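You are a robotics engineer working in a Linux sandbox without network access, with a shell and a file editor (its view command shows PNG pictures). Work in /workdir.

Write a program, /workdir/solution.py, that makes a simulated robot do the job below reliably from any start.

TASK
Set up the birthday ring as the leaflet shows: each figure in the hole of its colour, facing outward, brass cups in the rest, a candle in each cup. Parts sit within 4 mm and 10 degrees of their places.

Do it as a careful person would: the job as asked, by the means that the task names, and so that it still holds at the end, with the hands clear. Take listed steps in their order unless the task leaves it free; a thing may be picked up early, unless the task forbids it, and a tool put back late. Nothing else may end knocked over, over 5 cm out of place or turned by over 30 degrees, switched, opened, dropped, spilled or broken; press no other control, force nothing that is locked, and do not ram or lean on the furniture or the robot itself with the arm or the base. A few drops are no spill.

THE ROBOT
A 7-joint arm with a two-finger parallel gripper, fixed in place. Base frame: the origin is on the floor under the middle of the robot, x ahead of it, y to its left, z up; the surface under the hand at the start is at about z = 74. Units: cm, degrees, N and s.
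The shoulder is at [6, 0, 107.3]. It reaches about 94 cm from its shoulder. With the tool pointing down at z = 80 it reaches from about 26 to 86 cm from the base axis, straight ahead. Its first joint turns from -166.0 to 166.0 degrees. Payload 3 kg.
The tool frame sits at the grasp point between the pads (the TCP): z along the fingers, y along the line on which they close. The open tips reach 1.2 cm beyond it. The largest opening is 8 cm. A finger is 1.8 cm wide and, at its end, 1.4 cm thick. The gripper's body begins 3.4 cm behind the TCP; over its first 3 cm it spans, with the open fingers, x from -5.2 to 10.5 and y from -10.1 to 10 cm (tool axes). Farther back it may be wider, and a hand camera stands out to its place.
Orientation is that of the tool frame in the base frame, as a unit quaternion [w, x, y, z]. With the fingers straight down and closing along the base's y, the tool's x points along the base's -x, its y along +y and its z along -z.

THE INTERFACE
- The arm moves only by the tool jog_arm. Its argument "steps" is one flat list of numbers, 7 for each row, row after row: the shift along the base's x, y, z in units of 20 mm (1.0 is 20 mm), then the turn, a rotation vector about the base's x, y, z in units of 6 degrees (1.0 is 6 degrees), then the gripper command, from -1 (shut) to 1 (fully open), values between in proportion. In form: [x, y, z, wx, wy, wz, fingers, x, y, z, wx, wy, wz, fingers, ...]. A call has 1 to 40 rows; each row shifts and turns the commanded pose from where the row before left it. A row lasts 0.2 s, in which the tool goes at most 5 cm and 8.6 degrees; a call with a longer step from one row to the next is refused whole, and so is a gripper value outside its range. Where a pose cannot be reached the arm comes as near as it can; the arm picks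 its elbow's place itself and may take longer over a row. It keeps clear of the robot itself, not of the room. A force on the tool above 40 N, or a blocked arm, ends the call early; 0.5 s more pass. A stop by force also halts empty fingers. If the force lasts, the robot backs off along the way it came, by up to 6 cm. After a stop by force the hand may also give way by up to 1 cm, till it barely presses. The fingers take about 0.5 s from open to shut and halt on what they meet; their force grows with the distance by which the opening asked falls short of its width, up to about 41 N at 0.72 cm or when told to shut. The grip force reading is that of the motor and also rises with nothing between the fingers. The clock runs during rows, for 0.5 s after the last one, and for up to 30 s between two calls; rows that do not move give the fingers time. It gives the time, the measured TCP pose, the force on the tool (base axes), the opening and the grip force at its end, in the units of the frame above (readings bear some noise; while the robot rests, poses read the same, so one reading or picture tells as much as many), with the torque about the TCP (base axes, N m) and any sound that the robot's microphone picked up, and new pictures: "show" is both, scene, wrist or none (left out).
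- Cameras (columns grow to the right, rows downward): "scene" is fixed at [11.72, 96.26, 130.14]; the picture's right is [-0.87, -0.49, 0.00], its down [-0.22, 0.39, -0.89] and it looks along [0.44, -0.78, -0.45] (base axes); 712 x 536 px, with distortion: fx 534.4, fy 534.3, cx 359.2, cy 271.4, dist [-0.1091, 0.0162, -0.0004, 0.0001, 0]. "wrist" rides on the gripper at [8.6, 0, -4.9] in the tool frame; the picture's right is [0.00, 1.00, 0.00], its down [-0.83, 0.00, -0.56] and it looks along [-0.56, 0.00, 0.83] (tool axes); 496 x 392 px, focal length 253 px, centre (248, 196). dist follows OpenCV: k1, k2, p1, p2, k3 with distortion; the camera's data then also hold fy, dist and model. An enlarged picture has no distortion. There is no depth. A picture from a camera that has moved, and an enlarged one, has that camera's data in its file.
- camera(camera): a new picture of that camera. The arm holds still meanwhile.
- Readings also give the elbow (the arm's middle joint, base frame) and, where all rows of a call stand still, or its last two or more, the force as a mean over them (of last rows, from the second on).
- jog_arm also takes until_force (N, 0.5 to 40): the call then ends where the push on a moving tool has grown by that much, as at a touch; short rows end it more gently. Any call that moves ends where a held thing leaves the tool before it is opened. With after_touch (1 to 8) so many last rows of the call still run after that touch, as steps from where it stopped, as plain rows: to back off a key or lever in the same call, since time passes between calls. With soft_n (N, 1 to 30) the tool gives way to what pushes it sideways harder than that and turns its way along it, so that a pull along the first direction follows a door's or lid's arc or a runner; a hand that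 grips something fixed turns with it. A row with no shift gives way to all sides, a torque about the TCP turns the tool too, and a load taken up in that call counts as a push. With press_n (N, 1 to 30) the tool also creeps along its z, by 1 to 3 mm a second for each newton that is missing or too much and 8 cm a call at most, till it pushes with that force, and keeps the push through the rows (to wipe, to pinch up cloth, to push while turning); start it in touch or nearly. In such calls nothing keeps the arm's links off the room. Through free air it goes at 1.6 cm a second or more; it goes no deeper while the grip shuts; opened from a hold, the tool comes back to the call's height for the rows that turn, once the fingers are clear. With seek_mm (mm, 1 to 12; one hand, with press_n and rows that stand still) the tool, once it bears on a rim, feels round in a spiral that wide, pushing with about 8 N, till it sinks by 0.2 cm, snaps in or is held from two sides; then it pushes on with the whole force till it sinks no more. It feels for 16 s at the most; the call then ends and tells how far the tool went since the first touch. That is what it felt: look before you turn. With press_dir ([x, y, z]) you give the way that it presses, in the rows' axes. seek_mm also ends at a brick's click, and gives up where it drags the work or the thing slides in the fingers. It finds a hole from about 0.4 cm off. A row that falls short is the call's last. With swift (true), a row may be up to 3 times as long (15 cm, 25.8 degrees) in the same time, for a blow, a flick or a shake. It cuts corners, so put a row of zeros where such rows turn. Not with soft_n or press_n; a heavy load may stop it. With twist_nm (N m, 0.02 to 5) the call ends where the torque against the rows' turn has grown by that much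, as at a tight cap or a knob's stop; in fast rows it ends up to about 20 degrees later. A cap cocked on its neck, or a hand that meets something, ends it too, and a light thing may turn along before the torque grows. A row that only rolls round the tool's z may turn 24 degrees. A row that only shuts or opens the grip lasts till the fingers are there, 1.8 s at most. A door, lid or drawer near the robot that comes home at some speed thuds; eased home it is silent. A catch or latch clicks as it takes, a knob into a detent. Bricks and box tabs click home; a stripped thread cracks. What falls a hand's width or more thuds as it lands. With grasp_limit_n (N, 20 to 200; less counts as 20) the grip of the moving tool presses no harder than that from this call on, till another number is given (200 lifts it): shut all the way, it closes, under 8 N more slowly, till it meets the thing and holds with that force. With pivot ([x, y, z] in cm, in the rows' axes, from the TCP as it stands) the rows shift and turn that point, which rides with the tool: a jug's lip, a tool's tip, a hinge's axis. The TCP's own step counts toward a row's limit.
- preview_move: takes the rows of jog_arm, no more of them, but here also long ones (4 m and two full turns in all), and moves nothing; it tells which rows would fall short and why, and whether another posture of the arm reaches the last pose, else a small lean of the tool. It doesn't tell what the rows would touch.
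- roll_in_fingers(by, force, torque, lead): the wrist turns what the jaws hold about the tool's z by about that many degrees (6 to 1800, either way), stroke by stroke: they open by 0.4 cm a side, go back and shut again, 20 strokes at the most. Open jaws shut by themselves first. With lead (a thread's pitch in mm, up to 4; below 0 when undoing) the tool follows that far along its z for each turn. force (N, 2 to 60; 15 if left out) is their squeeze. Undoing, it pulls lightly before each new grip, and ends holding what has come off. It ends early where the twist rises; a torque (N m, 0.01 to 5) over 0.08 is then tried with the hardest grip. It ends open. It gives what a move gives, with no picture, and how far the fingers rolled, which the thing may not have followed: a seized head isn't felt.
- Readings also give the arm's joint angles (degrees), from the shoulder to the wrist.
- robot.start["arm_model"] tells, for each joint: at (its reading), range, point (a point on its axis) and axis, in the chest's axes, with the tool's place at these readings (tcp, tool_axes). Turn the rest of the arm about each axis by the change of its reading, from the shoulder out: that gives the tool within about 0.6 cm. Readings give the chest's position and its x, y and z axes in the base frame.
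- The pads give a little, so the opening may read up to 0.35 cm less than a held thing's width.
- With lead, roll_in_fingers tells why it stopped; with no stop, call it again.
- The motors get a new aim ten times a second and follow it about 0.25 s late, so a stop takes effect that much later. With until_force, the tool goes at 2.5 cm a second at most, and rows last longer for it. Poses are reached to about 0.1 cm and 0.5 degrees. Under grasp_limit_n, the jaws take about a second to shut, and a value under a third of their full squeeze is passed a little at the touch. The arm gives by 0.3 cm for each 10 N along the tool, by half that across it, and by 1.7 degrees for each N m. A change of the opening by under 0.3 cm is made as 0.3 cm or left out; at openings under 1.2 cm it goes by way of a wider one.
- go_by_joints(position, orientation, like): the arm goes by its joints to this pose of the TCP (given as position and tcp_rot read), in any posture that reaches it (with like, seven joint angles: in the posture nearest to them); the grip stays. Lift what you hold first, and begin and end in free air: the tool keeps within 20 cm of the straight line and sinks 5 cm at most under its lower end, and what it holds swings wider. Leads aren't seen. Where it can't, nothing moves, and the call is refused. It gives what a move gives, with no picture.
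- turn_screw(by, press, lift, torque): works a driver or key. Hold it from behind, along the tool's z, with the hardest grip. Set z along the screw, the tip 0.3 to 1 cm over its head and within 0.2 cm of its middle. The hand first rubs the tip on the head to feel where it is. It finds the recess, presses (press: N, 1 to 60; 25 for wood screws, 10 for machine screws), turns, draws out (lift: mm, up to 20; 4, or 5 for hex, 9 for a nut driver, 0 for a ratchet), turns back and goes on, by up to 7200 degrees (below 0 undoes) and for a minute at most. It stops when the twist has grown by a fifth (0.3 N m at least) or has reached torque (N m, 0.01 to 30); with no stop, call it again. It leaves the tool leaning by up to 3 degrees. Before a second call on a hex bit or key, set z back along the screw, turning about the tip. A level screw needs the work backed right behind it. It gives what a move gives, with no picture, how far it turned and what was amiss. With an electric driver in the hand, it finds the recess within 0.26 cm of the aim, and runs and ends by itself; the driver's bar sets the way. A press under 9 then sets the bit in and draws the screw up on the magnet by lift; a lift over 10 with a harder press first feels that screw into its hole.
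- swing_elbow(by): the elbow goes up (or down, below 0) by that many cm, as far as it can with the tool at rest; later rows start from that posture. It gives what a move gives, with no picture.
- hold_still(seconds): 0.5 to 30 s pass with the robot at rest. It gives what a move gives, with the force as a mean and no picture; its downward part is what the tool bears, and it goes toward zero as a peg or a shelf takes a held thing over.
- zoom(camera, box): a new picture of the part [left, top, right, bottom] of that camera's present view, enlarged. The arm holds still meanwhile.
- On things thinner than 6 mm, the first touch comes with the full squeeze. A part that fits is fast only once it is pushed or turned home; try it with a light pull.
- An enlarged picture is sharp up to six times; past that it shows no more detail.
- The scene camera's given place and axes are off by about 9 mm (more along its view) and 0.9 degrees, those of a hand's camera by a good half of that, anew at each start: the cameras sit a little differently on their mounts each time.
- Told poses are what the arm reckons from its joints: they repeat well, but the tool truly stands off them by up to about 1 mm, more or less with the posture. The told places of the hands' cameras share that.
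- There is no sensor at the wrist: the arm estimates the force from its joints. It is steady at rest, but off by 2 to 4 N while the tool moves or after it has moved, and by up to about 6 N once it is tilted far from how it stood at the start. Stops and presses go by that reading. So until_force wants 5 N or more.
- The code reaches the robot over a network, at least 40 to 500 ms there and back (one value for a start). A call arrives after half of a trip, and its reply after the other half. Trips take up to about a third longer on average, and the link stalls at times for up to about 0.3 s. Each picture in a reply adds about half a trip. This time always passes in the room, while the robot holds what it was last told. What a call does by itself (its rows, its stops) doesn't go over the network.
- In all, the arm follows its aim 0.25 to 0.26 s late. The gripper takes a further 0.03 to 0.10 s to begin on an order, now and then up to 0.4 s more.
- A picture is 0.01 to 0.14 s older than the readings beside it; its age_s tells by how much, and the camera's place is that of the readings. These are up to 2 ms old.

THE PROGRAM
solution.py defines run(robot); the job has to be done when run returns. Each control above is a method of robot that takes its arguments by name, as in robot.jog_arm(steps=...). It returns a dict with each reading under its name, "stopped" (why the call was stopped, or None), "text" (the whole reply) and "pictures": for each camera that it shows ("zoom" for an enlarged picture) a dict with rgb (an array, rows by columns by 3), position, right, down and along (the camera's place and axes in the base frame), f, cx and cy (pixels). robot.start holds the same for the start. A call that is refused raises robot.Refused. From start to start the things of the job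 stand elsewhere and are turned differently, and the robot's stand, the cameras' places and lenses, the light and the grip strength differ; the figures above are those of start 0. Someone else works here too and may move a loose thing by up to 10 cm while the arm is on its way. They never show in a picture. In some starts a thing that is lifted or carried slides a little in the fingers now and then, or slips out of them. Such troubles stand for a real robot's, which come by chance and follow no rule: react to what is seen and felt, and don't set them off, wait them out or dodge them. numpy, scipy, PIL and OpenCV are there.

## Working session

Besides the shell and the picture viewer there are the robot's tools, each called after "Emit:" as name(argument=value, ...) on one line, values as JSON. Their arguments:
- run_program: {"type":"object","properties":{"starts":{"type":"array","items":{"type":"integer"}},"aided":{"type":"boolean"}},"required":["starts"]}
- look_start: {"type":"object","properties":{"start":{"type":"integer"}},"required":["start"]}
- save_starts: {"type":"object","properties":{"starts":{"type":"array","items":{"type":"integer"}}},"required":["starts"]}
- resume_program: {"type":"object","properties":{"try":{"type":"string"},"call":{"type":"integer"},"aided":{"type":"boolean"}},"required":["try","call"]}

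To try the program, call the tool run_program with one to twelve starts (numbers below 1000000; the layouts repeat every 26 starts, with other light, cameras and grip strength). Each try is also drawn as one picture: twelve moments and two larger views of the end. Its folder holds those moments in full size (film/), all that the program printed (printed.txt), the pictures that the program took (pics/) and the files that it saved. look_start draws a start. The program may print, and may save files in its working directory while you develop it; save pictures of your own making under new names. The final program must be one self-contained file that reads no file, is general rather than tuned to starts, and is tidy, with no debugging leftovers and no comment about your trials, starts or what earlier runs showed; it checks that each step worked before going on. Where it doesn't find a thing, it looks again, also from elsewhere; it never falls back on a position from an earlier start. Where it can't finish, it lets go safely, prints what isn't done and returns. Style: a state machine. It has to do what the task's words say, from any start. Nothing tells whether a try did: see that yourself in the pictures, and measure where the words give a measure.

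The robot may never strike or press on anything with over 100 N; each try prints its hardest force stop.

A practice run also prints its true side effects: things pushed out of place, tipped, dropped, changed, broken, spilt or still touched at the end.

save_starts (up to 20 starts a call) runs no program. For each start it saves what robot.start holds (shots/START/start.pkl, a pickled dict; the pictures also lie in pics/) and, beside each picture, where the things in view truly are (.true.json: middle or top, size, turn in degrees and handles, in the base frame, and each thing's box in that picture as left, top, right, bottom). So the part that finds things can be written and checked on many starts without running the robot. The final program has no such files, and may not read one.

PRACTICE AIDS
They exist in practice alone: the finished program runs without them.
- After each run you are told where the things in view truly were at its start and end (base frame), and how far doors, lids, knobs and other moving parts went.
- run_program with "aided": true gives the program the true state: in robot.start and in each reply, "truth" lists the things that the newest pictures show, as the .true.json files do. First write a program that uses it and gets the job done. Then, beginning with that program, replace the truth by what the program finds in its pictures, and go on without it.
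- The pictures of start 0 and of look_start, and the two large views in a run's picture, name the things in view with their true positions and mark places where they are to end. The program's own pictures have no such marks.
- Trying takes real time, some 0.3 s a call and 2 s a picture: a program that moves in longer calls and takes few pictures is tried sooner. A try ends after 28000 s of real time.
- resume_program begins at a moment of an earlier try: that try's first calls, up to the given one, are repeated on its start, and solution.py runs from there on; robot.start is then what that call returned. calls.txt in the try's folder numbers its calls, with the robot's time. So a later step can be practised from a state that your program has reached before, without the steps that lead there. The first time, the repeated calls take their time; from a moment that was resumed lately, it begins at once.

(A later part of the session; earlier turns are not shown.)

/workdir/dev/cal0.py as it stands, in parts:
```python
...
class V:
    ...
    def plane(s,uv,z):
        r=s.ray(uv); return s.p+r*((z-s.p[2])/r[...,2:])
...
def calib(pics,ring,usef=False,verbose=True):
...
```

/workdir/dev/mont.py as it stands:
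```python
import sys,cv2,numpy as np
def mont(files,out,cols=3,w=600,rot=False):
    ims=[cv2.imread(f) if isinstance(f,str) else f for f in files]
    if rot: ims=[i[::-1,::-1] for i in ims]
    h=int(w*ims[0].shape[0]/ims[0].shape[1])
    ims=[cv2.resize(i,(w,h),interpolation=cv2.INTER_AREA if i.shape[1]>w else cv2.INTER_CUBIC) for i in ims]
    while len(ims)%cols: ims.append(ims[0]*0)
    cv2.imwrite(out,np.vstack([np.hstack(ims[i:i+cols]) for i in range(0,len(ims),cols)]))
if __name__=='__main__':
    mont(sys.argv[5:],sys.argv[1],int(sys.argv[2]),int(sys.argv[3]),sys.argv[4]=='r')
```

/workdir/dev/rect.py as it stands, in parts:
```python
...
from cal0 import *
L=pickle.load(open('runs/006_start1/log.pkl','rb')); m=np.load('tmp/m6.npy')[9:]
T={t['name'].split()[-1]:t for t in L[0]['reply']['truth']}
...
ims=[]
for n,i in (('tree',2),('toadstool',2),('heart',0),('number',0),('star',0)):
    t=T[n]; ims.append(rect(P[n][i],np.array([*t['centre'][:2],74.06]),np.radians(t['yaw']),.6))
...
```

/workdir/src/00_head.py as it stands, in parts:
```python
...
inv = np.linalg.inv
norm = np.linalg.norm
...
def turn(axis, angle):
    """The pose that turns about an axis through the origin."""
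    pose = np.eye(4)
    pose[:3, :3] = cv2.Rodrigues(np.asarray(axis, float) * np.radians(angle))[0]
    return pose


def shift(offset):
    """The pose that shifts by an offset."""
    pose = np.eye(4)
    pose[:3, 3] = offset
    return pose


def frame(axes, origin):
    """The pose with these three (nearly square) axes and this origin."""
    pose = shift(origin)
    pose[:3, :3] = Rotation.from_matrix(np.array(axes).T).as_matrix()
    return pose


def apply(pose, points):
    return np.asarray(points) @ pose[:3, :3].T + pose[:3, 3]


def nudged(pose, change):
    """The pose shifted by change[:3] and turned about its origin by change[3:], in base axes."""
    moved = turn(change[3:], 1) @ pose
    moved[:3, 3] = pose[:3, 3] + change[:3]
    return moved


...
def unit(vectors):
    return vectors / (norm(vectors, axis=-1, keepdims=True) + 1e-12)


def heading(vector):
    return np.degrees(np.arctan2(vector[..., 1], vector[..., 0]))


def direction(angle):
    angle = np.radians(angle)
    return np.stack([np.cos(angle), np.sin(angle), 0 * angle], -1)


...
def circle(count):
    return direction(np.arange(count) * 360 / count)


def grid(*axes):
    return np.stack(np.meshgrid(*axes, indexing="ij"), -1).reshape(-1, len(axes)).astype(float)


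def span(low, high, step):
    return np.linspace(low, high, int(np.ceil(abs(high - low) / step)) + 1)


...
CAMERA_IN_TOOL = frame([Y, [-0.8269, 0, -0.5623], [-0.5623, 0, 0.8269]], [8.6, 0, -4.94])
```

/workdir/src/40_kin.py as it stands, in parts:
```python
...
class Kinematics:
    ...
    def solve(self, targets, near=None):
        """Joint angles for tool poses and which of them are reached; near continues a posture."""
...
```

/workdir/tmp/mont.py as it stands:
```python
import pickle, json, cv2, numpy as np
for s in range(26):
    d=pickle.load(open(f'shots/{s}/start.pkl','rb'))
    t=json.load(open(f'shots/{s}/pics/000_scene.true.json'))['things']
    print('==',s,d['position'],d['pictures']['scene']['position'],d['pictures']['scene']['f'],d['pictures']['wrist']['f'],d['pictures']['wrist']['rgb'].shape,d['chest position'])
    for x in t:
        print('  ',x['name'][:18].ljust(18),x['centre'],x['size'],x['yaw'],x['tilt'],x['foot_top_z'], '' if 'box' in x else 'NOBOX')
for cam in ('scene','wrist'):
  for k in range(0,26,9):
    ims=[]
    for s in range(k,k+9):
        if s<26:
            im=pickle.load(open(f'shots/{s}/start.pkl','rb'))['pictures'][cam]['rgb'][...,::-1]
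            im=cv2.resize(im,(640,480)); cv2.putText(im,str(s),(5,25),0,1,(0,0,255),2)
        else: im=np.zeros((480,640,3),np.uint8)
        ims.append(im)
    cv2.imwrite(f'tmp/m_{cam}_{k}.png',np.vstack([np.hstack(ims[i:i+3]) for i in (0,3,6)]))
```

View /workdir/tmp/a.png

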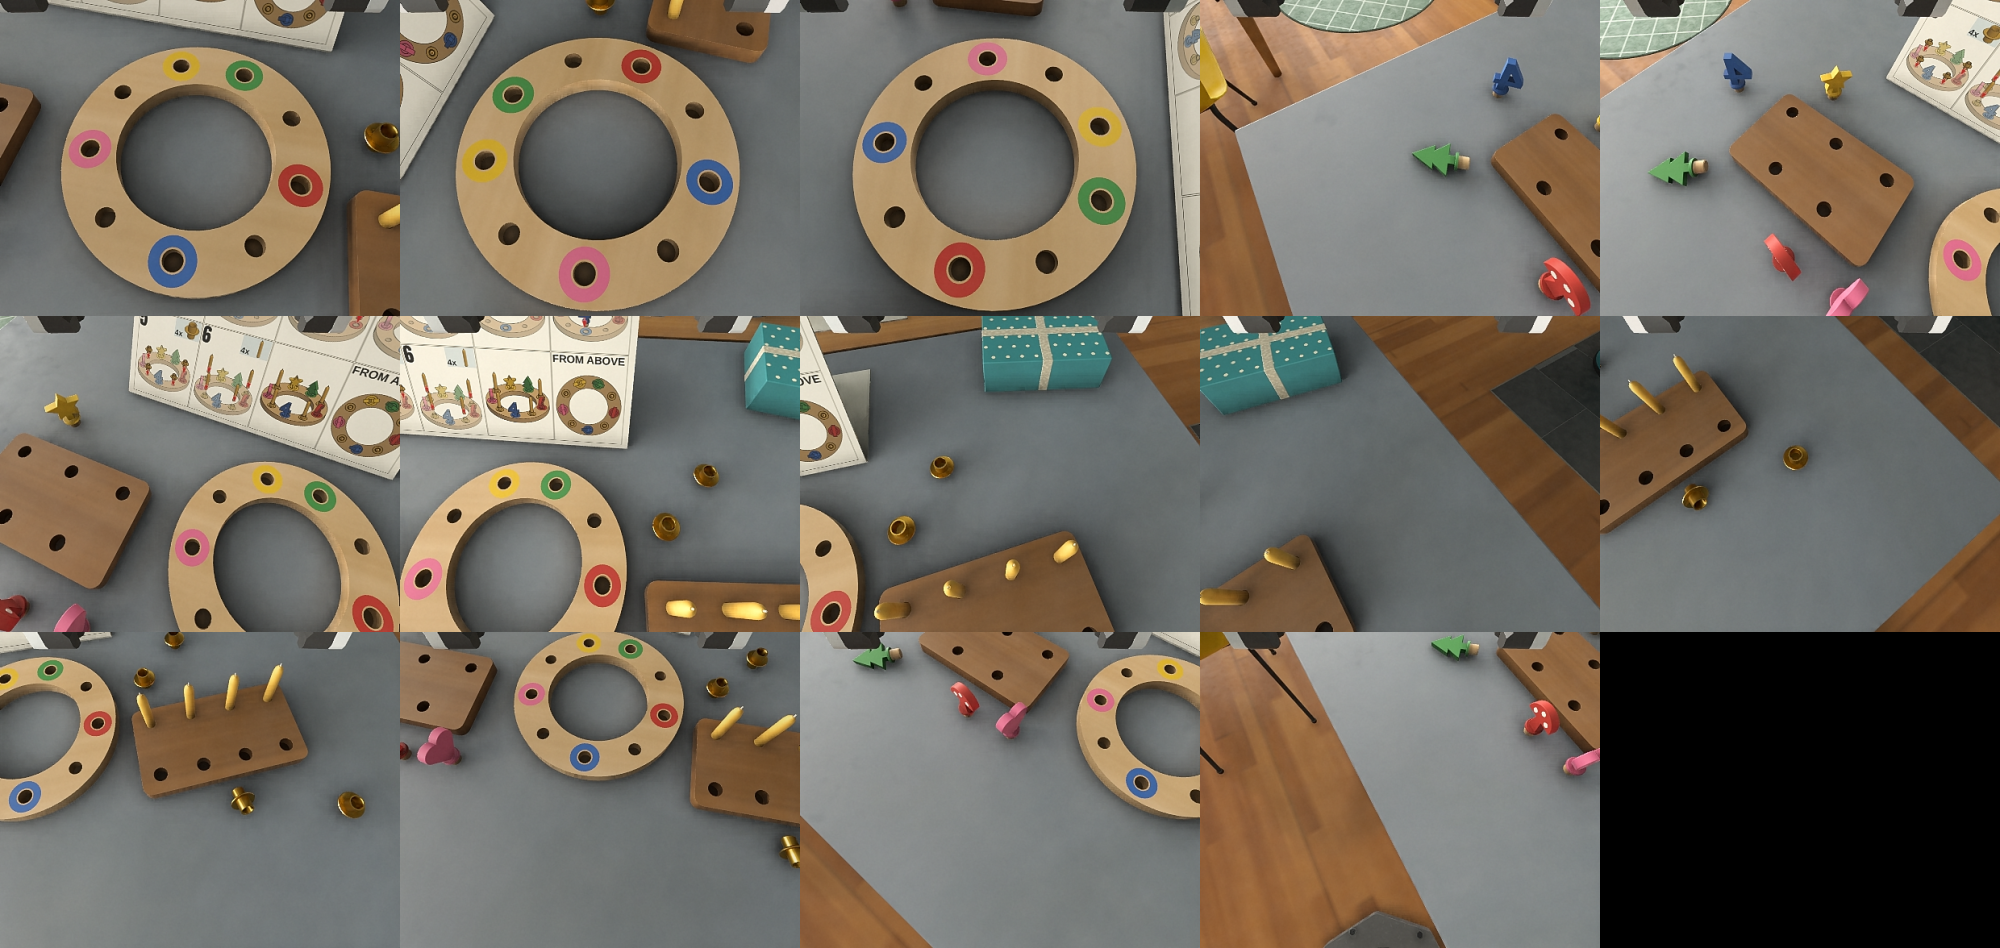

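```bash
cd /workdir; cat > src/10_shapes.py <<'E'
# ---------------------------------------------------------------------------------- shapes

def along_edges(starts, ends, step):
    """Points along straight edges, and the edges' directions there."""
    edges = ends - starts
    counts = np.maximum(1, np.round(norm(edges, axis=1) / step)).astype(int)
    index = np.repeat(np.arange(len(edges)), counts)
    share = (np.arange(len(index)) - (np.cumsum(counts) - counts)[index] + 0.5) / counts[index]
    return starts[index] + share[:, None] * edges[index], unit(edges)[index]


class Shape:
    """A solid: a body turned about z, from (radius, z) pairs, and a plate, from an (x, z) outline."""

    def __init__(self, name, colour, profile=(), outline=(), thickness=1.2, bevel=0.06, step=0.3):
        self.name, self.colour, self.step = name, colour, step
        self.profile = np.array(profile, float).reshape(-1, 2)
        self.outline = np.array(outline, float).reshape(-1, 2)
        self.round = not len(self.outline)
        self.rims = self.profile[:, 0, None, None] * circle(32) + self.profile[:, 1, None, None] * Z
        edges = [(self.rims.reshape(-1, 3), np.tile(np.cross(Z, circle(32)), (len(self.rims), 1)))]
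        skin = [along_edges(self.rims[:-1, ::3].reshape(-1, 3), self.rims[1:, ::3].reshape(-1, 3), 0.5)[0]]
        corners = np.insert(self.outline, 1, 0, axis=1)
        inward = np.cross(unit(np.roll(corners, -1, 0) - corners), Y)
        inset = corners + bevel * unit(inward + np.roll(inward, 1, 0))
        half = thickness / 2
        self.layers = np.array([inset - half * Y, corners - (half - bevel) * Y,
                                corners + (half - bevel) * Y, inset + half * Y])
        if not self.round:
            edges += [along_edges(layer, np.roll(layer, -1, 0), step) for layer in self.layers]
            edges.append(along_edges(self.layers[1], self.layers[2], step / 2))
            polygon = self.outline.astype(np.float32)
            face = grid(*[span(values.min(), values.max(), 2 * step) for values in self.outline.T])
            face = np.array([p for p in face if cv2.pointPolygonTest(polygon, p.tolist(), False) >= 0])
            skin += [np.insert(face, 1, side, axis=1) for side in (-half, half)]
            border = along_edges(corners, np.roll(corners, -1, 0), 2 * step)[0]
            skin += [np.vstack([corners, border]) + side * Y for side in span(-half, half, 2 * step)]
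        self.points, self.tangents = (np.vstack(part) for part in zip(*edges))
        self.cloud = np.vstack(skin + [self.rims[:, ::2].reshape(-1, 3)])
        self.middle = (self.cloud.min(0) + self.cloud.max(0)) / 2
        self.radius = norm(self.cloud - self.middle, axis=1).max()
        self.height = self.cloud[:, 2].max()

    def draw(self, canvas, project):
        """Fills the silhouette in; project turns the shape's points into pixels."""
        rims, layers = (np.round(np.clip(project(points), -2e4, 2e4) * 16).astype(np.int32)
                        for points in (self.rims, self.layers))
        sides = np.concatenate([layers, np.roll(layers, -1, 1)]).swapaxes(0, 1)
        for points in itertools.chain(np.hstack([rims[:-1], rims[1:]]), np.ascontiguousarray(sides)):
            cv2.fillConvexPoly(canvas, cv2.convexHull(points), 1, shift=4)
        for layer in () if self.round else layers:
            cv2.fillPoly(canvas, [layer], 1, shift=4)
        return canvas

    def contour(self, eye):
        """Points on the silhouette as seen from eye, with the directions that lead out of it."""
        (radius, height), (widening, rise) = self.profile[:-1].T, np.diff(self.profile, axis=0).T
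        cosine = (radius + widening / (rise + 1e-9) * (eye[2] - height)) / norm(eye[:2])
        points, tangents = [self.points], [self.tangents]
        for side in (-1, 1):
            grazed = abs(cosine) < 1
            out = direction(heading(eye) + side * np.degrees(np.arccos(cosine[grazed])))
            low, high = (end[grazed, :1] * out + end[grazed, 1:] * Z
                         for end in (self.profile[:-1], self.profile[1:]))
            for whole, more in zip((points, tangents), along_edges(low, high, self.step * 0.6)):
                whole.append(more)
        points, tangents = np.vstack(points), np.vstack(tangents)
        outward = unit(np.cross(tangents, points - eye))
        ahead = unit(self.middle - eye)
        right = unit(np.cross(ahead, [0.01, 0.02, 1]))
        axes = np.array([right, np.cross(ahead, right), ahead]).T
        focal = 260 * norm(self.middle - eye) / self.radius

        def project(places):
            local = (places - eye) @ axes
            return local[..., :2] / np.maximum(local[..., 2:], 0.5) * focal + 320

        canvas = self.draw(np.zeros((640, 640), np.uint8), project)
        reach = outward * 2.2 / focal * norm(points - eye, axis=1, keepdims=True)
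        outer, inner = (canvas[tuple(np.clip(np.round(project(points + side * reach)), 0, 639).astype(int).T[::-1])]
                        .astype(int) for side in (1, -1))
        edge = outer != inner
        return points[edge], (outward * (inner - outer)[:, None])[edge]


def mirrored(half):
    return list(half) + [(-x, z) for x, z in reversed(half) if x > 1e-6]


def arc(x, z, radius, first, last, count):
    return [(x + radius * dx, z + radius * dz) for dx, dz, _ in direction(np.linspace(first, last, count))]


def slab(name, colour, length, width, height):
    return Shape(name, colour, (), mirrored([(length / 2, 0), (length / 2, height)]), width, step=0.5)


FOOT = [(0.74, 0), (0.82, 0.1), (0.82, 1.4), (1.17, 1.4), (1.25, 1.48), (1.25, 1.72), (1.17, 1.8)]
STAR = Shape("star", "yellow", FOOT, mirrored(
    [(0.5, 1.8), (0.5, 3.05), (1.47, 2.52), (1.12, 4.2), (2.36, 5.32), (0.69, 5.5), (0, 7.03)]))
TREE = Shape("tree", "green", FOOT, mirrored(
    [(0.6, 1.8), (0.6, 2.8), (2.25, 2.8), (0.85, 4.8), (1.66, 4.8), (0, 7.82)]))
HEART = Shape("heart", "pink", FOOT, mirrored([(0.5, 1.8)] + arc(1.12, 5.25, 1.29, -30, 135, 10) + [(0, 5.87)]))
TOADSTOOL = Shape("toadstool", "red", FOOT, mirrored([(0.87, 1.8), (0.6, 4.1)] + arc(0, 4.1, 2.4, 0, 90, 8)))
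NUMBER = Shape("number", "blue", FOOT, [
    (0.85, 1.8), (0.85, 3.35), (1.62, 3.35), (1.62, 4.33), (0.85, 4.33), (0.85, 7.9), (-0.25, 7.9),
    (-2.55, 4.38), (-2.55, 3.35), (-0.25, 3.35), (-0.25, 1.8)], bevel=0.01)
CUP = Shape("cup", "brass", [(0.75, 0), (0.82, 0.08), (0.82, 1.4), (1.38, 1.4), (1.65, 1.68), (1.6, 1.73),
                             (0.9, 1.73), (0.9, 3.17)])
CANDLE = Shape("candle", "wax", [(0.52, 0), (0.62, 0.12), (0.62, 7.7), (0.5, 8.45), (0.17, 9.0)])
E
cat > src/20_view.py <<'E'
# ---------------------------------------------------------------------------------- pictures

class View:
    """A picture of the hand camera. Its mount is the camera's true pose in the told one."""

    def __init__(self, picture, mount):
        self.rgb = picture["rgb"]
        self.size = np.array(self.rgb.shape[1::-1])
        self.focal, self.centre = picture["f"], np.array([picture["cx"], picture["cy"]]) - 0.5
        self.told = frame([picture["right"], picture["down"], picture["along"]], picture["position"])
        self.tool = self.told @ inv(CAMERA_IN_TOOL)
        self.pose = self.told @ mount
        self.contrast = cv2.cvtColor(self.rgb.astype(np.float32) / 255, cv2.COLOR_RGB2Lab) * np.float32([0.6, 1, 1])

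    @property
    def eye(self):
        return self.pose[:3, 3]

    def depth(self, points):
        return np.maximum((points - self.eye) @ self.pose[:3, 2], 0.5)

    def project(self, points):
        across = (points - self.eye) @ self.pose[:3, :2]
        return across * (self.focal / self.depth(points))[..., None] + self.centre

    def on_level(self, pixels, height):
        """Where the rays through these pixels meet a level plane."""
        rays = (np.asarray(pixels) - self.centre) / self.focal @ self.pose[:3, :2].T + self.pose[:3, 2]
        return self.eye + rays * (height - self.eye[2]) / np.minimum(rays[..., 2:], -0.01)

    def frames(self, pixels, border=3):
        return ((pixels >= border) & (pixels <= self.size - 1 - border)).all(-1)

    def edges(self, points, outward, reach, colour=None):
        """Looks for an edge across each point, within reach (cm), or for the end of a colour.

        Returns the offsets to it in pixels (nan where there is none), and by how many pixels a
        point goes that way for each cm along the base's axes.
        """
        pixels = self.project(points)
        slopes = np.stack([self.project(points + 0.01 * axis) - pixels for axis in (X, Y, Z)], 1) * 100
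        tangents = np.einsum("ni,nij->nj", np.cross(outward, points - self.eye), slopes)
        normals = unit(tangents[:, ::-1] * [-1, 1])
        width = max(2.0, reach * self.focal / np.median(self.depth(points)))
        offsets = np.arange(-np.ceil(width) - 2, width + 2.1, 0.5)
        lines = pixels[:, None] + normals[:, None] * offsets[:, None]
        if colour:
            strength = -30 * gaussian_filter1d(sample(self.tint(colour), lines), 2, axis=1, order=1)
        else:
            strength = norm(gaussian_filter1d(sample(self.contrast, lines), 1.4, axis=1, order=1), axis=2)
        before, here, after = strength[:, :-2], strength[:, 1:-1], strength[:, 2:]
        peaks = (here >= before) & (here > after) & (here > 0.7) & (abs(offsets[1:-1]) <= width)
        best = np.arange(len(points)), (peaks * here / (1 + (offsets[1:-1] / width) ** 2)).argmax(1)
        fine = 0.25 * (before - after)[best] / ((before - 2 * here + after)[best] - 1e-6)
        return np.where(peaks[best], offsets[1:-1][best[1]] + fine, np.nan), np.einsum("nij,nj->ni", slopes, normals)


def sample(picture, pixels):
    """The picture's values at a table of pixel positions."""
    return cv2.remap(picture, pixels.astype(np.float32), None, cv2.INTER_LINEAR, borderMode=cv2.BORDER_REPLICATE)
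E
cat > dev/shapefit.py <<'E'
import sys,pickle; sys.path.insert(0,'dev')
exec(''.join(open('src/'+f).read() for f in ('00_head.py','10_shapes.py','20_view.py')))
from mont import mont
np.set_printoptions(suppress=True,precision=3,linewidth=200)
m=np.load('tmp/m6.npy')[9:]; mount=nudged(np.eye(4),np.r_[m[:3],np.degrees(m[3:])])
L=pickle.load(open('runs/006_start1/log.pkl','rb'))
T={t['name'].split()[-1]:t for t in L[0]['reply']['truth']}
P={}
for l in L:
    if 'box' in l: P.setdefault(l['tag'],[]).append(View(l['reply']['pictures']['zoom'],mount))
def foot(p): return [(p[0]-p[4],0),(p[0],p[4]),(p[0],p[2]),(p[1]-p[5],p[2]),(p[1],p[2]+p[5]),(p[1],p[3]-p[5]),(p[1]-p[5],p[3])]
F=[.82,1.25,1.4,1.8,.08,.08]
pr=lambda p:[tuple(x) for x in np.reshape(p,(-1,2))]
M={'tree':(F+[2.25,2.8,.85,4.8,1.66,7.82,1.2,.06],lambda p:Shape('','',foot(p),mirrored([(.6,1.8),(.6,p[7]),(p[6],p[7]),(p[8],p[9]),(p[10],p[9]),(0,p[11])]),p[-2],p[-1],.15)),
'star':(F+[1.47,2.52,1.12,4.2,2.36,5.32,.69,5.5,7.03,1.2,.06],lambda p:Shape('','',foot(p),mirrored([(.5,1.8),(.5,3.05)]+pr(p[6:14])+[(0,p[14])]),p[-2],p[-1],.15)),
'heart':(F+[.5,1.12,5.25,1.29,5.87,1.2,.06],lambda p:Shape('','',foot(p),mirrored([(p[6],1.8)]+arc(p[7],p[8],p[9],-30,135,10)+[(0,p[10])]),p[-2],p[-1],.15)),
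'toadstool':(F+[.87,.6,4.1,2.4,1.2,.06],lambda p:Shape('','',foot(p),mirrored([(p[6],1.8),(p[7],p[8])]+arc(0,p[8],p[9],0,90,8)),p[-2],p[-1],.15)),
'number':(F+[.85,3.35,1.62,4.33,7.9,-.25,-2.55,4.38,1.2,.01],lambda p:Shape('','',foot(p),[(p[6],1.8),(p[6],p[7]),(p[8],p[7]),(p[8],p[9]),(p[6],p[9]),(p[6],p[10]),(p[11],p[10]),(p[12],p[13]),(p[12],p[7]),(p[11],p[7]),(p[11],1.8)],p[-2],p[-1],.15)),
'cup':([.82,.07,1.4,1.38,1.65,1.68,1.6,1.73,.9,3.17],lambda p:Shape('','',[(p[0]-p[1],0),(p[0],p[1]),(p[0],p[2]),(p[3],p[2]),(p[4],p[5]),(p[6],p[7]),(p[8],p[7]),(p[8],p[9])],step=.15)),
'candle':([.62,.62,7.7,.5,8.45,.17,9.],lambda p:Shape('','',[(p[0],2),(p[1],p[2]),(p[3],p[4]),(p[5],p[6])],step=.15))}
T['cup']=dict(centre=[46.1,-9.4],yaw=0); T['candle']=dict(centre=[64.3,-26.7],yaw=0)
from scipy.spatial import cKDTree
ims=[]
for n,(p0,mk) in M.items():
    t=T[n]; T0=shift([*t['centre'][:2],74.1+(.5 if n=='candle' else 0)])@turn(Z,t['yaw'])@shift([.47*(n=='number'),0,0])
    x=np.r_[np.zeros(4+2*len(P[n])),p0]; x0=x.copy(); k=4+2*len(P[n])
    def cont(x):
        s=mk(x[k:]); out=[]
        for i,v in enumerate(P[n]):
            A=nudged(T0,np.r_[x[:3]+v.pose[:3,:2]@x[4+2*i:6+2*i],0,0,x[3]]); a,b=s.contour(apply(inv(A),v.eye)); out.append((apply(A,a),b@A[:3,:3].T))
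        return out
    for it,reach in enumerate((.2,.12,.07,.05,.05,.05)):
        C=cont(x); E=[v.edges(a,b,reach) for v,(a,b) in zip(P[n],C)]
        d=np.concatenate([e[0]/(e[1]*c[1]).sum(1) for e,c in zip(E,C)]); J=[]
        for j in range(len(x)):
            y=x.copy(); y[j]+=1e-4; col=[]
            for (a,b),(a2,_) in zip(C,cont(y)):
                dist,i=cKDTree(a2).query(a); col.append(np.where(dist<3e-3,((a2[i]-a)*b).sum(1)/1e-4,0))
            J.append(np.concatenate(col))
        J=np.array(J).T; ok=np.isfinite(d); J,d=J[ok],d[ok]
        sig=np.r_[1,1,.02,5,[.015]*(k-4),[.03 if it>1 else .001]*len(p0)]; s=0*x
        for _ in range(6):
            w=1/(1+((d-J@s)/.015)**2)/.03**2; s=np.linalg.solve(J.T@(J*w[:,None])+np.diag(sig**-2.),J.T@(w*d)-(x-x0)/sig**2)
        x=x+s
    print(n,x[:4],x[k:],'res',np.median(abs(d-J@s)).round(4),ok.mean().round(2))
    for v,(a,b) in list(zip(P[n],cont(x)))[:1]:
        im=cv2.resize(v.rgb[...,::-1],None,fx=2,fy=2,interpolation=cv2.INTER_CUBIC)
        for u in v.project(a): cv2.circle(im,tuple(np.round((u*2+.5)*8).astype(int)),8,(255,255,255),-1,16,3)
        ims.append(im[:,220:770])
mont(ims,'tmp/a.png',4,450,True)
E
time python3 dev/shapefit.py
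```

```text
tree [-0.114  0.111 -0.016  0.3  ] [0.842 1.25  1.4   1.762 0.022 0.011 2.268 2.758 0.846 4.779 1.667 7.824 1.187 0.038] res 0.0044 1.0
star [-0.065  0.115 -0.022  0.106] [0.845 1.251 1.398 1.756 0.024 0.011 1.447 2.531 1.125 4.176 2.352 5.291 0.696 5.485 6.999 1.176 0.024] res 0.0045 1.0
heart [-0.115  0.061  0.001  0.897] [0.843 1.251 1.39  1.763 0.017 0.011 0.487 1.109 5.234 1.294 5.881 1.207 0.043] res 0.006 1.0
toadstool [-0.101  0.055 -0.016  0.816] [0.84  1.244 1.415 1.774 0.039 0.01  0.894 0.609 4.055 2.392 1.191 0.052] res 0.0053 1.0
number [-0.051  0.043 -0.023 -0.024] [ 0.819  1.245  1.417  1.81   0.071  0.073  0.814  3.308  1.609  4.31   7.907 -0.282 -2.589  4.337  1.191  0.003] res 0.003 1.0
cup [-0.103 -0.004 -0.003 -0.   ] [0.835 0.008 1.421 1.364 1.645 1.691 1.62  1.738 0.896 3.115] res 0.0044 0.97
candle [-0.067  0.048 -0.008 -0.   ] [0.619 0.627 7.711 0.53  8.461 0.172 8.968] res 0.0032 0.93
real	0m4.107s
user	0m4.007s
sys	0m0.233s
```

View /workdir/tmp/a.png

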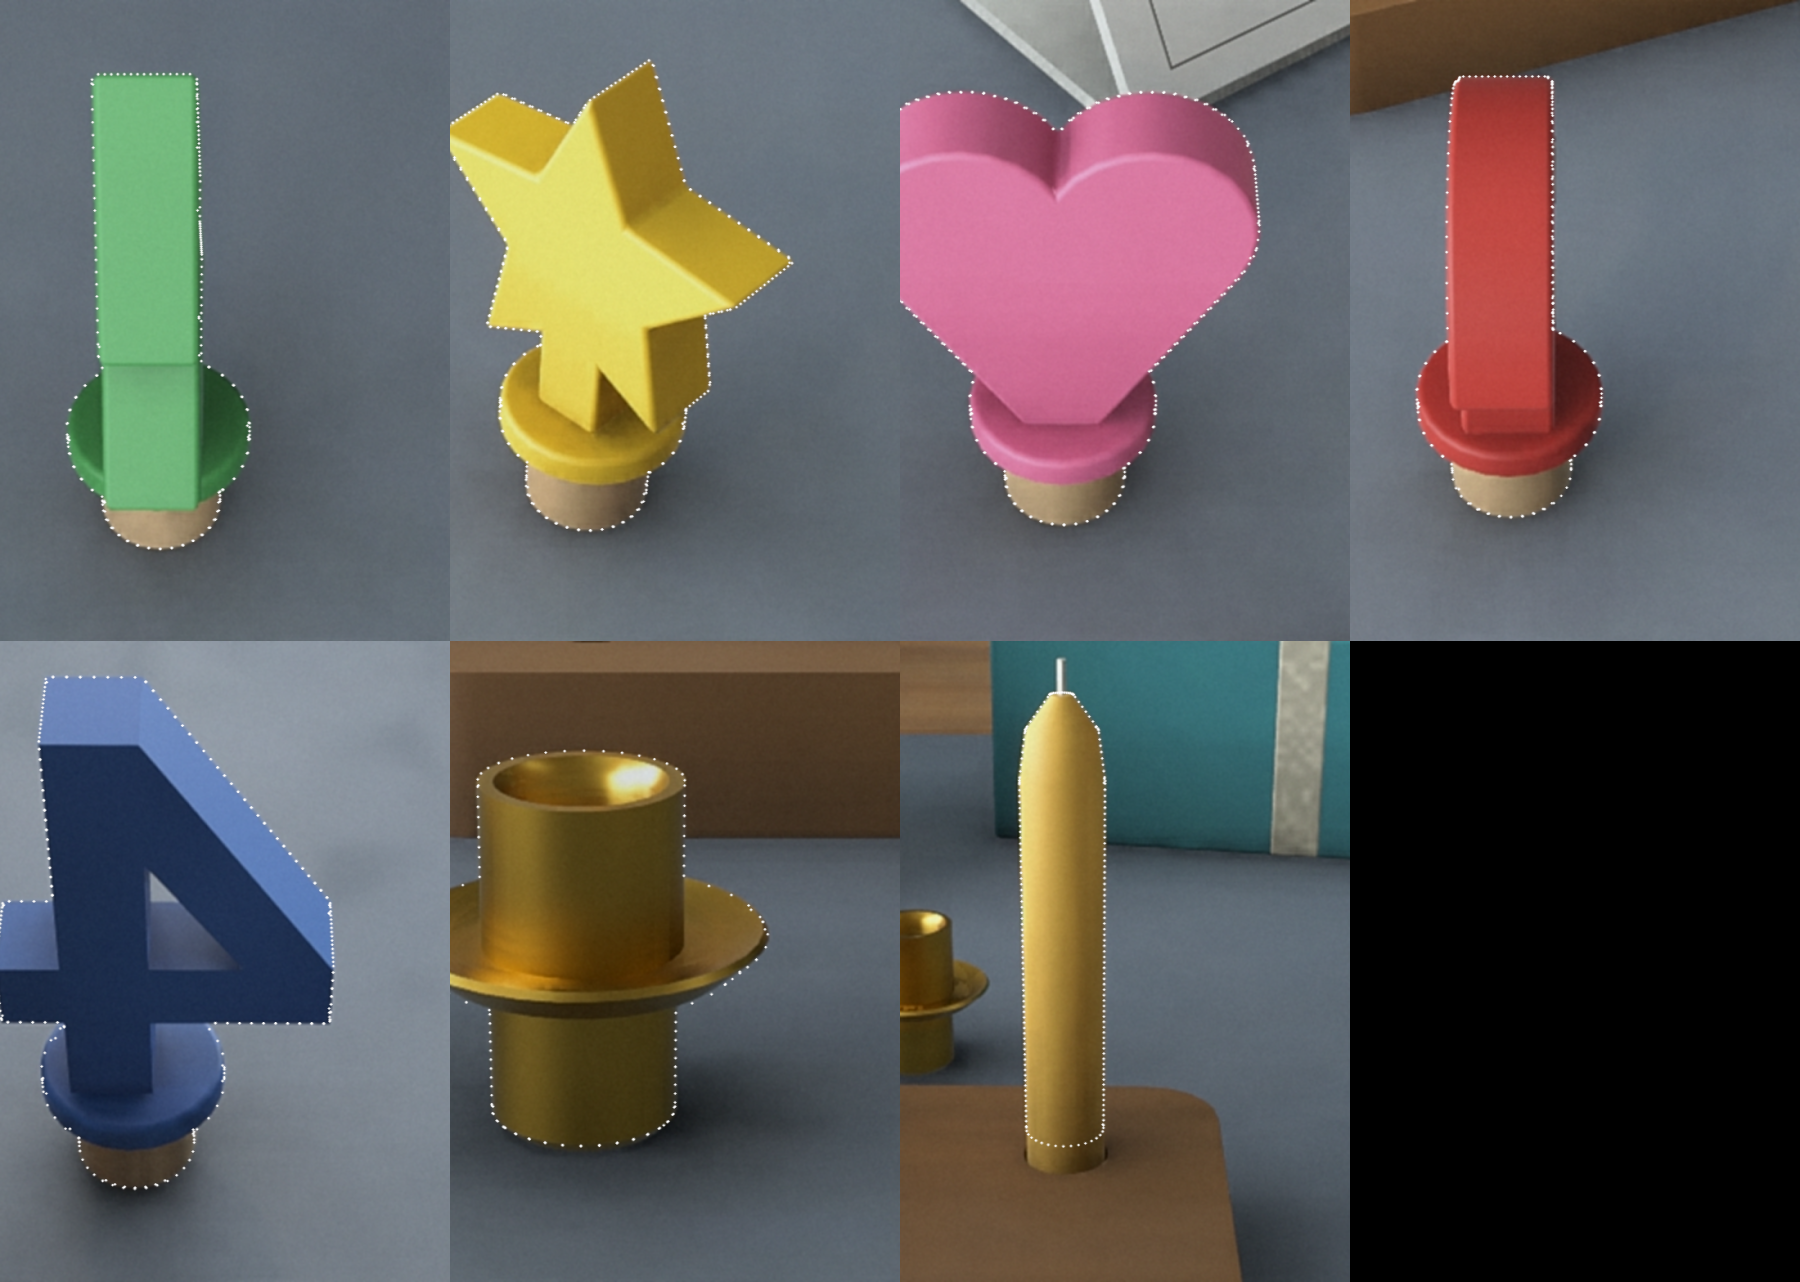

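```bash
cd /workdir; python3 - <<'E'
import re
s=open('src/10_shapes.py').read()
a=s.index("        inward = np.cross"); b=s.index("        if not self.round:")
s=s[:a]+"        half = thickness / 2\n        self.layers = np.array([corners - half * Y, corners + half * Y])\n"+s[b:]
s=s.replace("along_edges(self.layers[1], self.layers[2], step / 2)","along_edges(*self.layers, step / 2)").replace(" bevel=0.06,","")
s=s[:s.index("FOOT =")]+'''FOOT = [(0.835, 0), (0.835, 1.4), (1.245, 1.4), (1.245, 1.76)]
STAR = Shape("star", "yellow", FOOT, mirrored(
    [(0.5, 1.76), (0.5, 3.05), (1.44, 2.54), (1.12, 4.18), (2.34, 5.29), (0.69, 5.48), (0, 6.99)]))
TREE = Shape("tree", "green", FOOT, mirrored(
    [(0.6, 1.76), (0.6, 2.78), (2.25, 2.78), (0.84, 4.79), (1.65, 4.79), (0, 7.8)]))
HEART = Shape("heart", "pink", FOOT, mirrored([(0.46, 1.76)] + arc(1.11, 5.22, 1.28, -30, 135, 10) + [(0, 5.85)]))
TOADSTOOL = Shape("toadstool", "red", FOOT, mirrored([(0.88, 1.76), (0.6, 4.06)] + arc(0, 4.06, 2.37, 0, 90, 8)))
NUMBER = Shape("number", "blue", FOOT, [  # it reads rightly from its -y side
    (0.81, 1.76), (0.81, 3.31), (1.61, 3.31), (1.61, 4.31), (0.81, 4.31), (0.81, 7.9), (-0.28, 7.9),
    (-2.59, 4.34), (-2.59, 3.31), (-0.28, 3.31), (-0.28, 1.76)])
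CUP = Shape("cup", "brass", [(0.835, 0), (0.835, 1.42), (1.36, 1.42), (1.645, 1.69), (1.62, 1.74),
                             (0.9, 1.74), (0.9, 3.12)])
CANDLE = Shape("candle", "wax", [(0.55, 0), (0.62, 0.1), (0.625, 7.7), (0.53, 8.46), (0.17, 8.97)])
'''
s=s.replace("thickness=1.2,","thickness=1.19,")
open('src/10_shapes.py','w').write(s)
E
cat > dev/common.py <<'E'
import sys,pickle,json,glob,time,os; sys.path.insert(0,'dev')
from mont import mont
def note(*a): pass
for _f in sorted(glob.glob('src/*.py')): exec(compile(open(_f).read(),_f,'exec'))
np.set_printoptions(suppress=True,precision=2,linewidth=200)
def load(run):
    f=open(glob.glob('runs/'+run)[0]+'/log.pkl','rb'); out=[]
    while True:
        try: out.append(pickle.load(f))
        except EOFError: return out
def truths(L):
    out=[]
    for l in L:
        if isinstance(l[2],dict):
            for t in l[2].get('truth',[]):
                if not any(o['name']==t['name'] and norm(np.subtract(o['centre'],t['centre']))<1 for o in out): out.append(t)
    return out
def overlay(v,things,k=1):
    im=cv2.resize(v.rgb[...,::-1],None,fx=k,fy=k,interpolation=cv2.INTER_CUBIC)
    for s,A in things:
        a,b=s.contour(apply(inv(A),v.eye))
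        for u in v.project(apply(A,a)):
            if abs(u).max()<3000: cv2.circle(im,tuple(np.round(((u+.5)*k-.5)*8).astype(int)),7,(255,255,0),-1,16,3)
    return im
E
cat > dev/colstat.py <<'E'
exec(open('dev/common.py').read())
SH={'star':STAR,'tree':TREE,'heart':HEART,'toadstool':TOADSTOOL,'number':NUMBER,'cup':CUP,'candle':CANDLE}
S={}
def add(k,s,px): S.setdefault(k,{}).setdefault(s,[]).append(px)
from cal0 import calib
for s in (24,20,12,6):
    L=load(f'008_start{s}'); T=truths(L); pics=[l[2]['pictures']['zoom'] for l in L if l[0]=='zoom']
    p=calib(pics[:3],T[0],verbose=False); m=p[9:]; print(s,p[:3]-T[0]['centre'],p[4:7],m[:3],np.degrees(m[3:]),[(t['centre'],t['yaw']) for t in T if t['name']=='leaflet'])
    mount=nudged(np.eye(4),np.r_[m[:3],np.degrees(m[3:])]); ims=[]
    for pic in pics:
        v=View(pic,mount); hsv=cv2.cvtColor(v.rgb.astype(np.float32)/255,cv2.COLOR_RGB2HSV)
        add('table',s,hsv[(hsv[...,1]<.3)&(hsv[...,2]<.65)][::50])
        for t in T:
            n=t['name'].split()[-1]; A=shift([*t['centre'][:2],74])@turn(Z,t['yaw'])@shift([.49*(n=='number'),0,0])
            if n=='leaflet':
                if s==24 and len(ims)<3 and v.frames(v.project(apply(A,[0,-8,3])),30):
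                    ims.append(overlay(v,[(slab('','',42,19.3,.1),A),(slab('','',42,.1,32.4),A@shift([0,-9.65,0])@turn(X,-35))]))
                continue
            if n=='ring':
                for k,c in enumerate('blue . red . green yellow . pink .'.split()):
                    uv=v.project(p[:3]+10*direction(np.degrees(p[3])+40*k)+1.5*circle(20)); uv=uv[v.frames(uv)].round().astype(int); add('ring '+c,s,hsv[uv[:,1],uv[:,0]])
                continue
            if t['tilt']: continue
            sh=SH.get(n) or slab('','',*t['size'])
            mk=sh.draw(np.zeros(v.rgb.shape[:2],np.uint8),lambda P:v.project(apply(A,P))); mk[360:]=0
            add(n,s,hsv[cv2.erode(mk,np.ones((7,7)))>0])
    if ims: mont(ims,'tmp/a.png',3,600,True)
for k,d in S.items():
    print(k.ljust(12),end='')
    for s,px in d.items():
        px=np.vstack(px); px[:,0]=np.where(px[:,0]>300,px[:,0]-360,px[:,0]); q=np.percentile(px*[1,100,100],[7,50,93],axis=0).T.round().astype(int); print(' | '+' '.join('/'.join(map(str,r)) for r in q),end='')
    print()
E
python3 dev/colstat.py
python3 - <<'E'
import pickle,numpy as np,cv2
o=[]
for s in range(26):
    im=pickle.load(open(f'/workdir/shots/{s}/start.pkl','rb'))['pictures']['wrist']['rgb'][:250].astype(np.float32)/255; h=cv2.cvtColor(im,cv2.COLOR_RGB2HSV)
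    m=np.median(im[(h[...,1]<.35)&(h[...,2]<.75)],0); o.append('%.2f/%.2f/%.2f'%(m[0]/m[1],m[1],m[2]/m[1]))
print(*o)
E
```

```text
24 [-0.19  0.1   1.29] [10.06  2.    0.88] [-0.51  0.18 -0.84] [ 0.1   0.32 -0.38] [([90.3, 22.0, 87.3], -90.0)]
20 [-0.04  0.03  1.07] [9.93 1.95 0.84] [0.03 0.2  0.21] [-0.38  0.07  0.34] [([70.9, 75.7, 87.3], -46.0)]
12 [-0.03 -0.08  0.99] [9.94 1.96 0.85] [-0.08  0.16 -0.39] [-0.31  0.92 -1.64] [([92.2, 23.3, 87.3], -91.0)]
6 [-0.07  0.02  1.04] [10.01  1.99  0.87] [-0.58 -0.26 -0.22] [ 0.31 -0.23  0.22] [([95.4, 19.5, 87.3], -90.0)]
table        | 60/170/195 2/4/7 27/44/58 | 40/217/227 4/9/12 33/53/62 | 83/208/218 4/7/11 31/48/60 | 190/206/216 7/12/15 33/52/62
ring blue    | 216/217/217 50/58/62 56/59/67 | 218/219/224 45/59/63 69/73/78 | 26/218/225 13/56/61 59/68/82 | 216/218/219 58/62/65 63/70/74
ring .       | 34/35/36 38/41/44 68/73/81 | 32/33/34 34/37/39 76/84/89 | 33/34/35 34/37/40 72/79/86 | 34/36/38 31/35/37 71/80/85
ring red     | 4/5/6 63/71/74 63/68/76 | 3/3/6 14/68/71 31/76/80 | 3/4/33 38/68/71 66/72/82 | 2/3/5 53/62/68 67/77/81
ring green   | 115/117/118 45/47/50 50/52/60 | 115/121/123 42/44/47 56/61/64 | 40/120/121 4/44/47 52/57/73 | 122/124/126 40/44/48 55/63/65
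ring yellow  | 45/46/46 71/76/79 78/82/93 | 45/45/46 69/73/76 88/94/98 | 35/46/46 44/72/76 82/86/95 | 47/48/49 67/73/77 79/87/93
ring pink    | -16/-15/-13 44/48/50 77/81/92 | -21/-20/-19 43/47/49 86/91/98 | -19/-18/33 34/45/48 79/84/95 | -23/-21/-20 44/47/50 76/85/91
number       | 216/218/219 43/59/63 25/38/43 | 218/219/222 48/60/64 34/58/70 | 215/217/221 51/60/67 31/70/95
toadstool    | 3/5/13 25/70/76 36/63/96 | 2/3/4 39/65/70 48/68/96 | 0/4/30 6/68/75 35/45/72 | 1/3/5 40/63/70 38/60/95
heart        | -16/-13/-10 37/51/57 38/60/96 | -20/-16/-11 41/51/54 47/61/97 | -21/-18/-2 10/49/54 38/64/87 | -24/-20/-17 38/48/54 45/58/95
star         | 40/42/45 56/81/88 38/50/82 | 39/44/210 3/61/81 42/60/87 | 42/46/54 53/69/81 48/76/99
cup          | 28/36/41 64/92/100 19/34/56 | 32/37/40 65/83/100 26/44/69 | 31/37/43 17/84/100 24/37/62 | 28/38/43 62/88/100 20/36/60
candle       | 29/38/51 47/66/76 33/55/100 | 28/39/48 50/65/71 46/76/100 | 28/35/46 35/61/73 35/49/93 | 31/40/54 41/64/73 35/64/96
block        | 28/29/30 44/54/63 33/49/60 | 26/27/28 40/51/57 36/55/65 | 27/28/30 39/50/58 36/51/61 | 27/29/33 36/48/58 37/53/63
present      | 51/177/179 18/48/54 38/47/69 | 48/182/183 14/50/55 37/49/69 | 68/184/186 12/52/58 40/51/67
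tree         | 111/117/120 42/46/48 35/49/55 | 116/124/203 5/32/44 28/38/60 | 69/120/125 35/44/50 27/40/85
0.90/0.49/1.07 0.90/0.44/1.10 0.94/0.55/1.05 0.90/0.53/1.08 0.95/0.51/1.07 0.93/0.54/1.05 0.92/0.46/1.06 0.93/0.47/1.05 0.94/0.55/1.06 0.95/0.50/1.05 0.92/0.46/1.08 0.93/0.57/1.06 0.97/0.56/1.03 0.94/0.56/1.01 0.93/0.49/1.08 0.92/0.53/1.07 0.94/0.50/1.04 0.91/0.52/1.08 0.94/0.58/1.07 0.93/0.50/1.06 0.97/0.48/1.07 0.96/0.54/1.05 1.01/0.44/1.04 0.93/0.54/1.04 0.95/0.44/1.00 1.06/0.62/1.01
```

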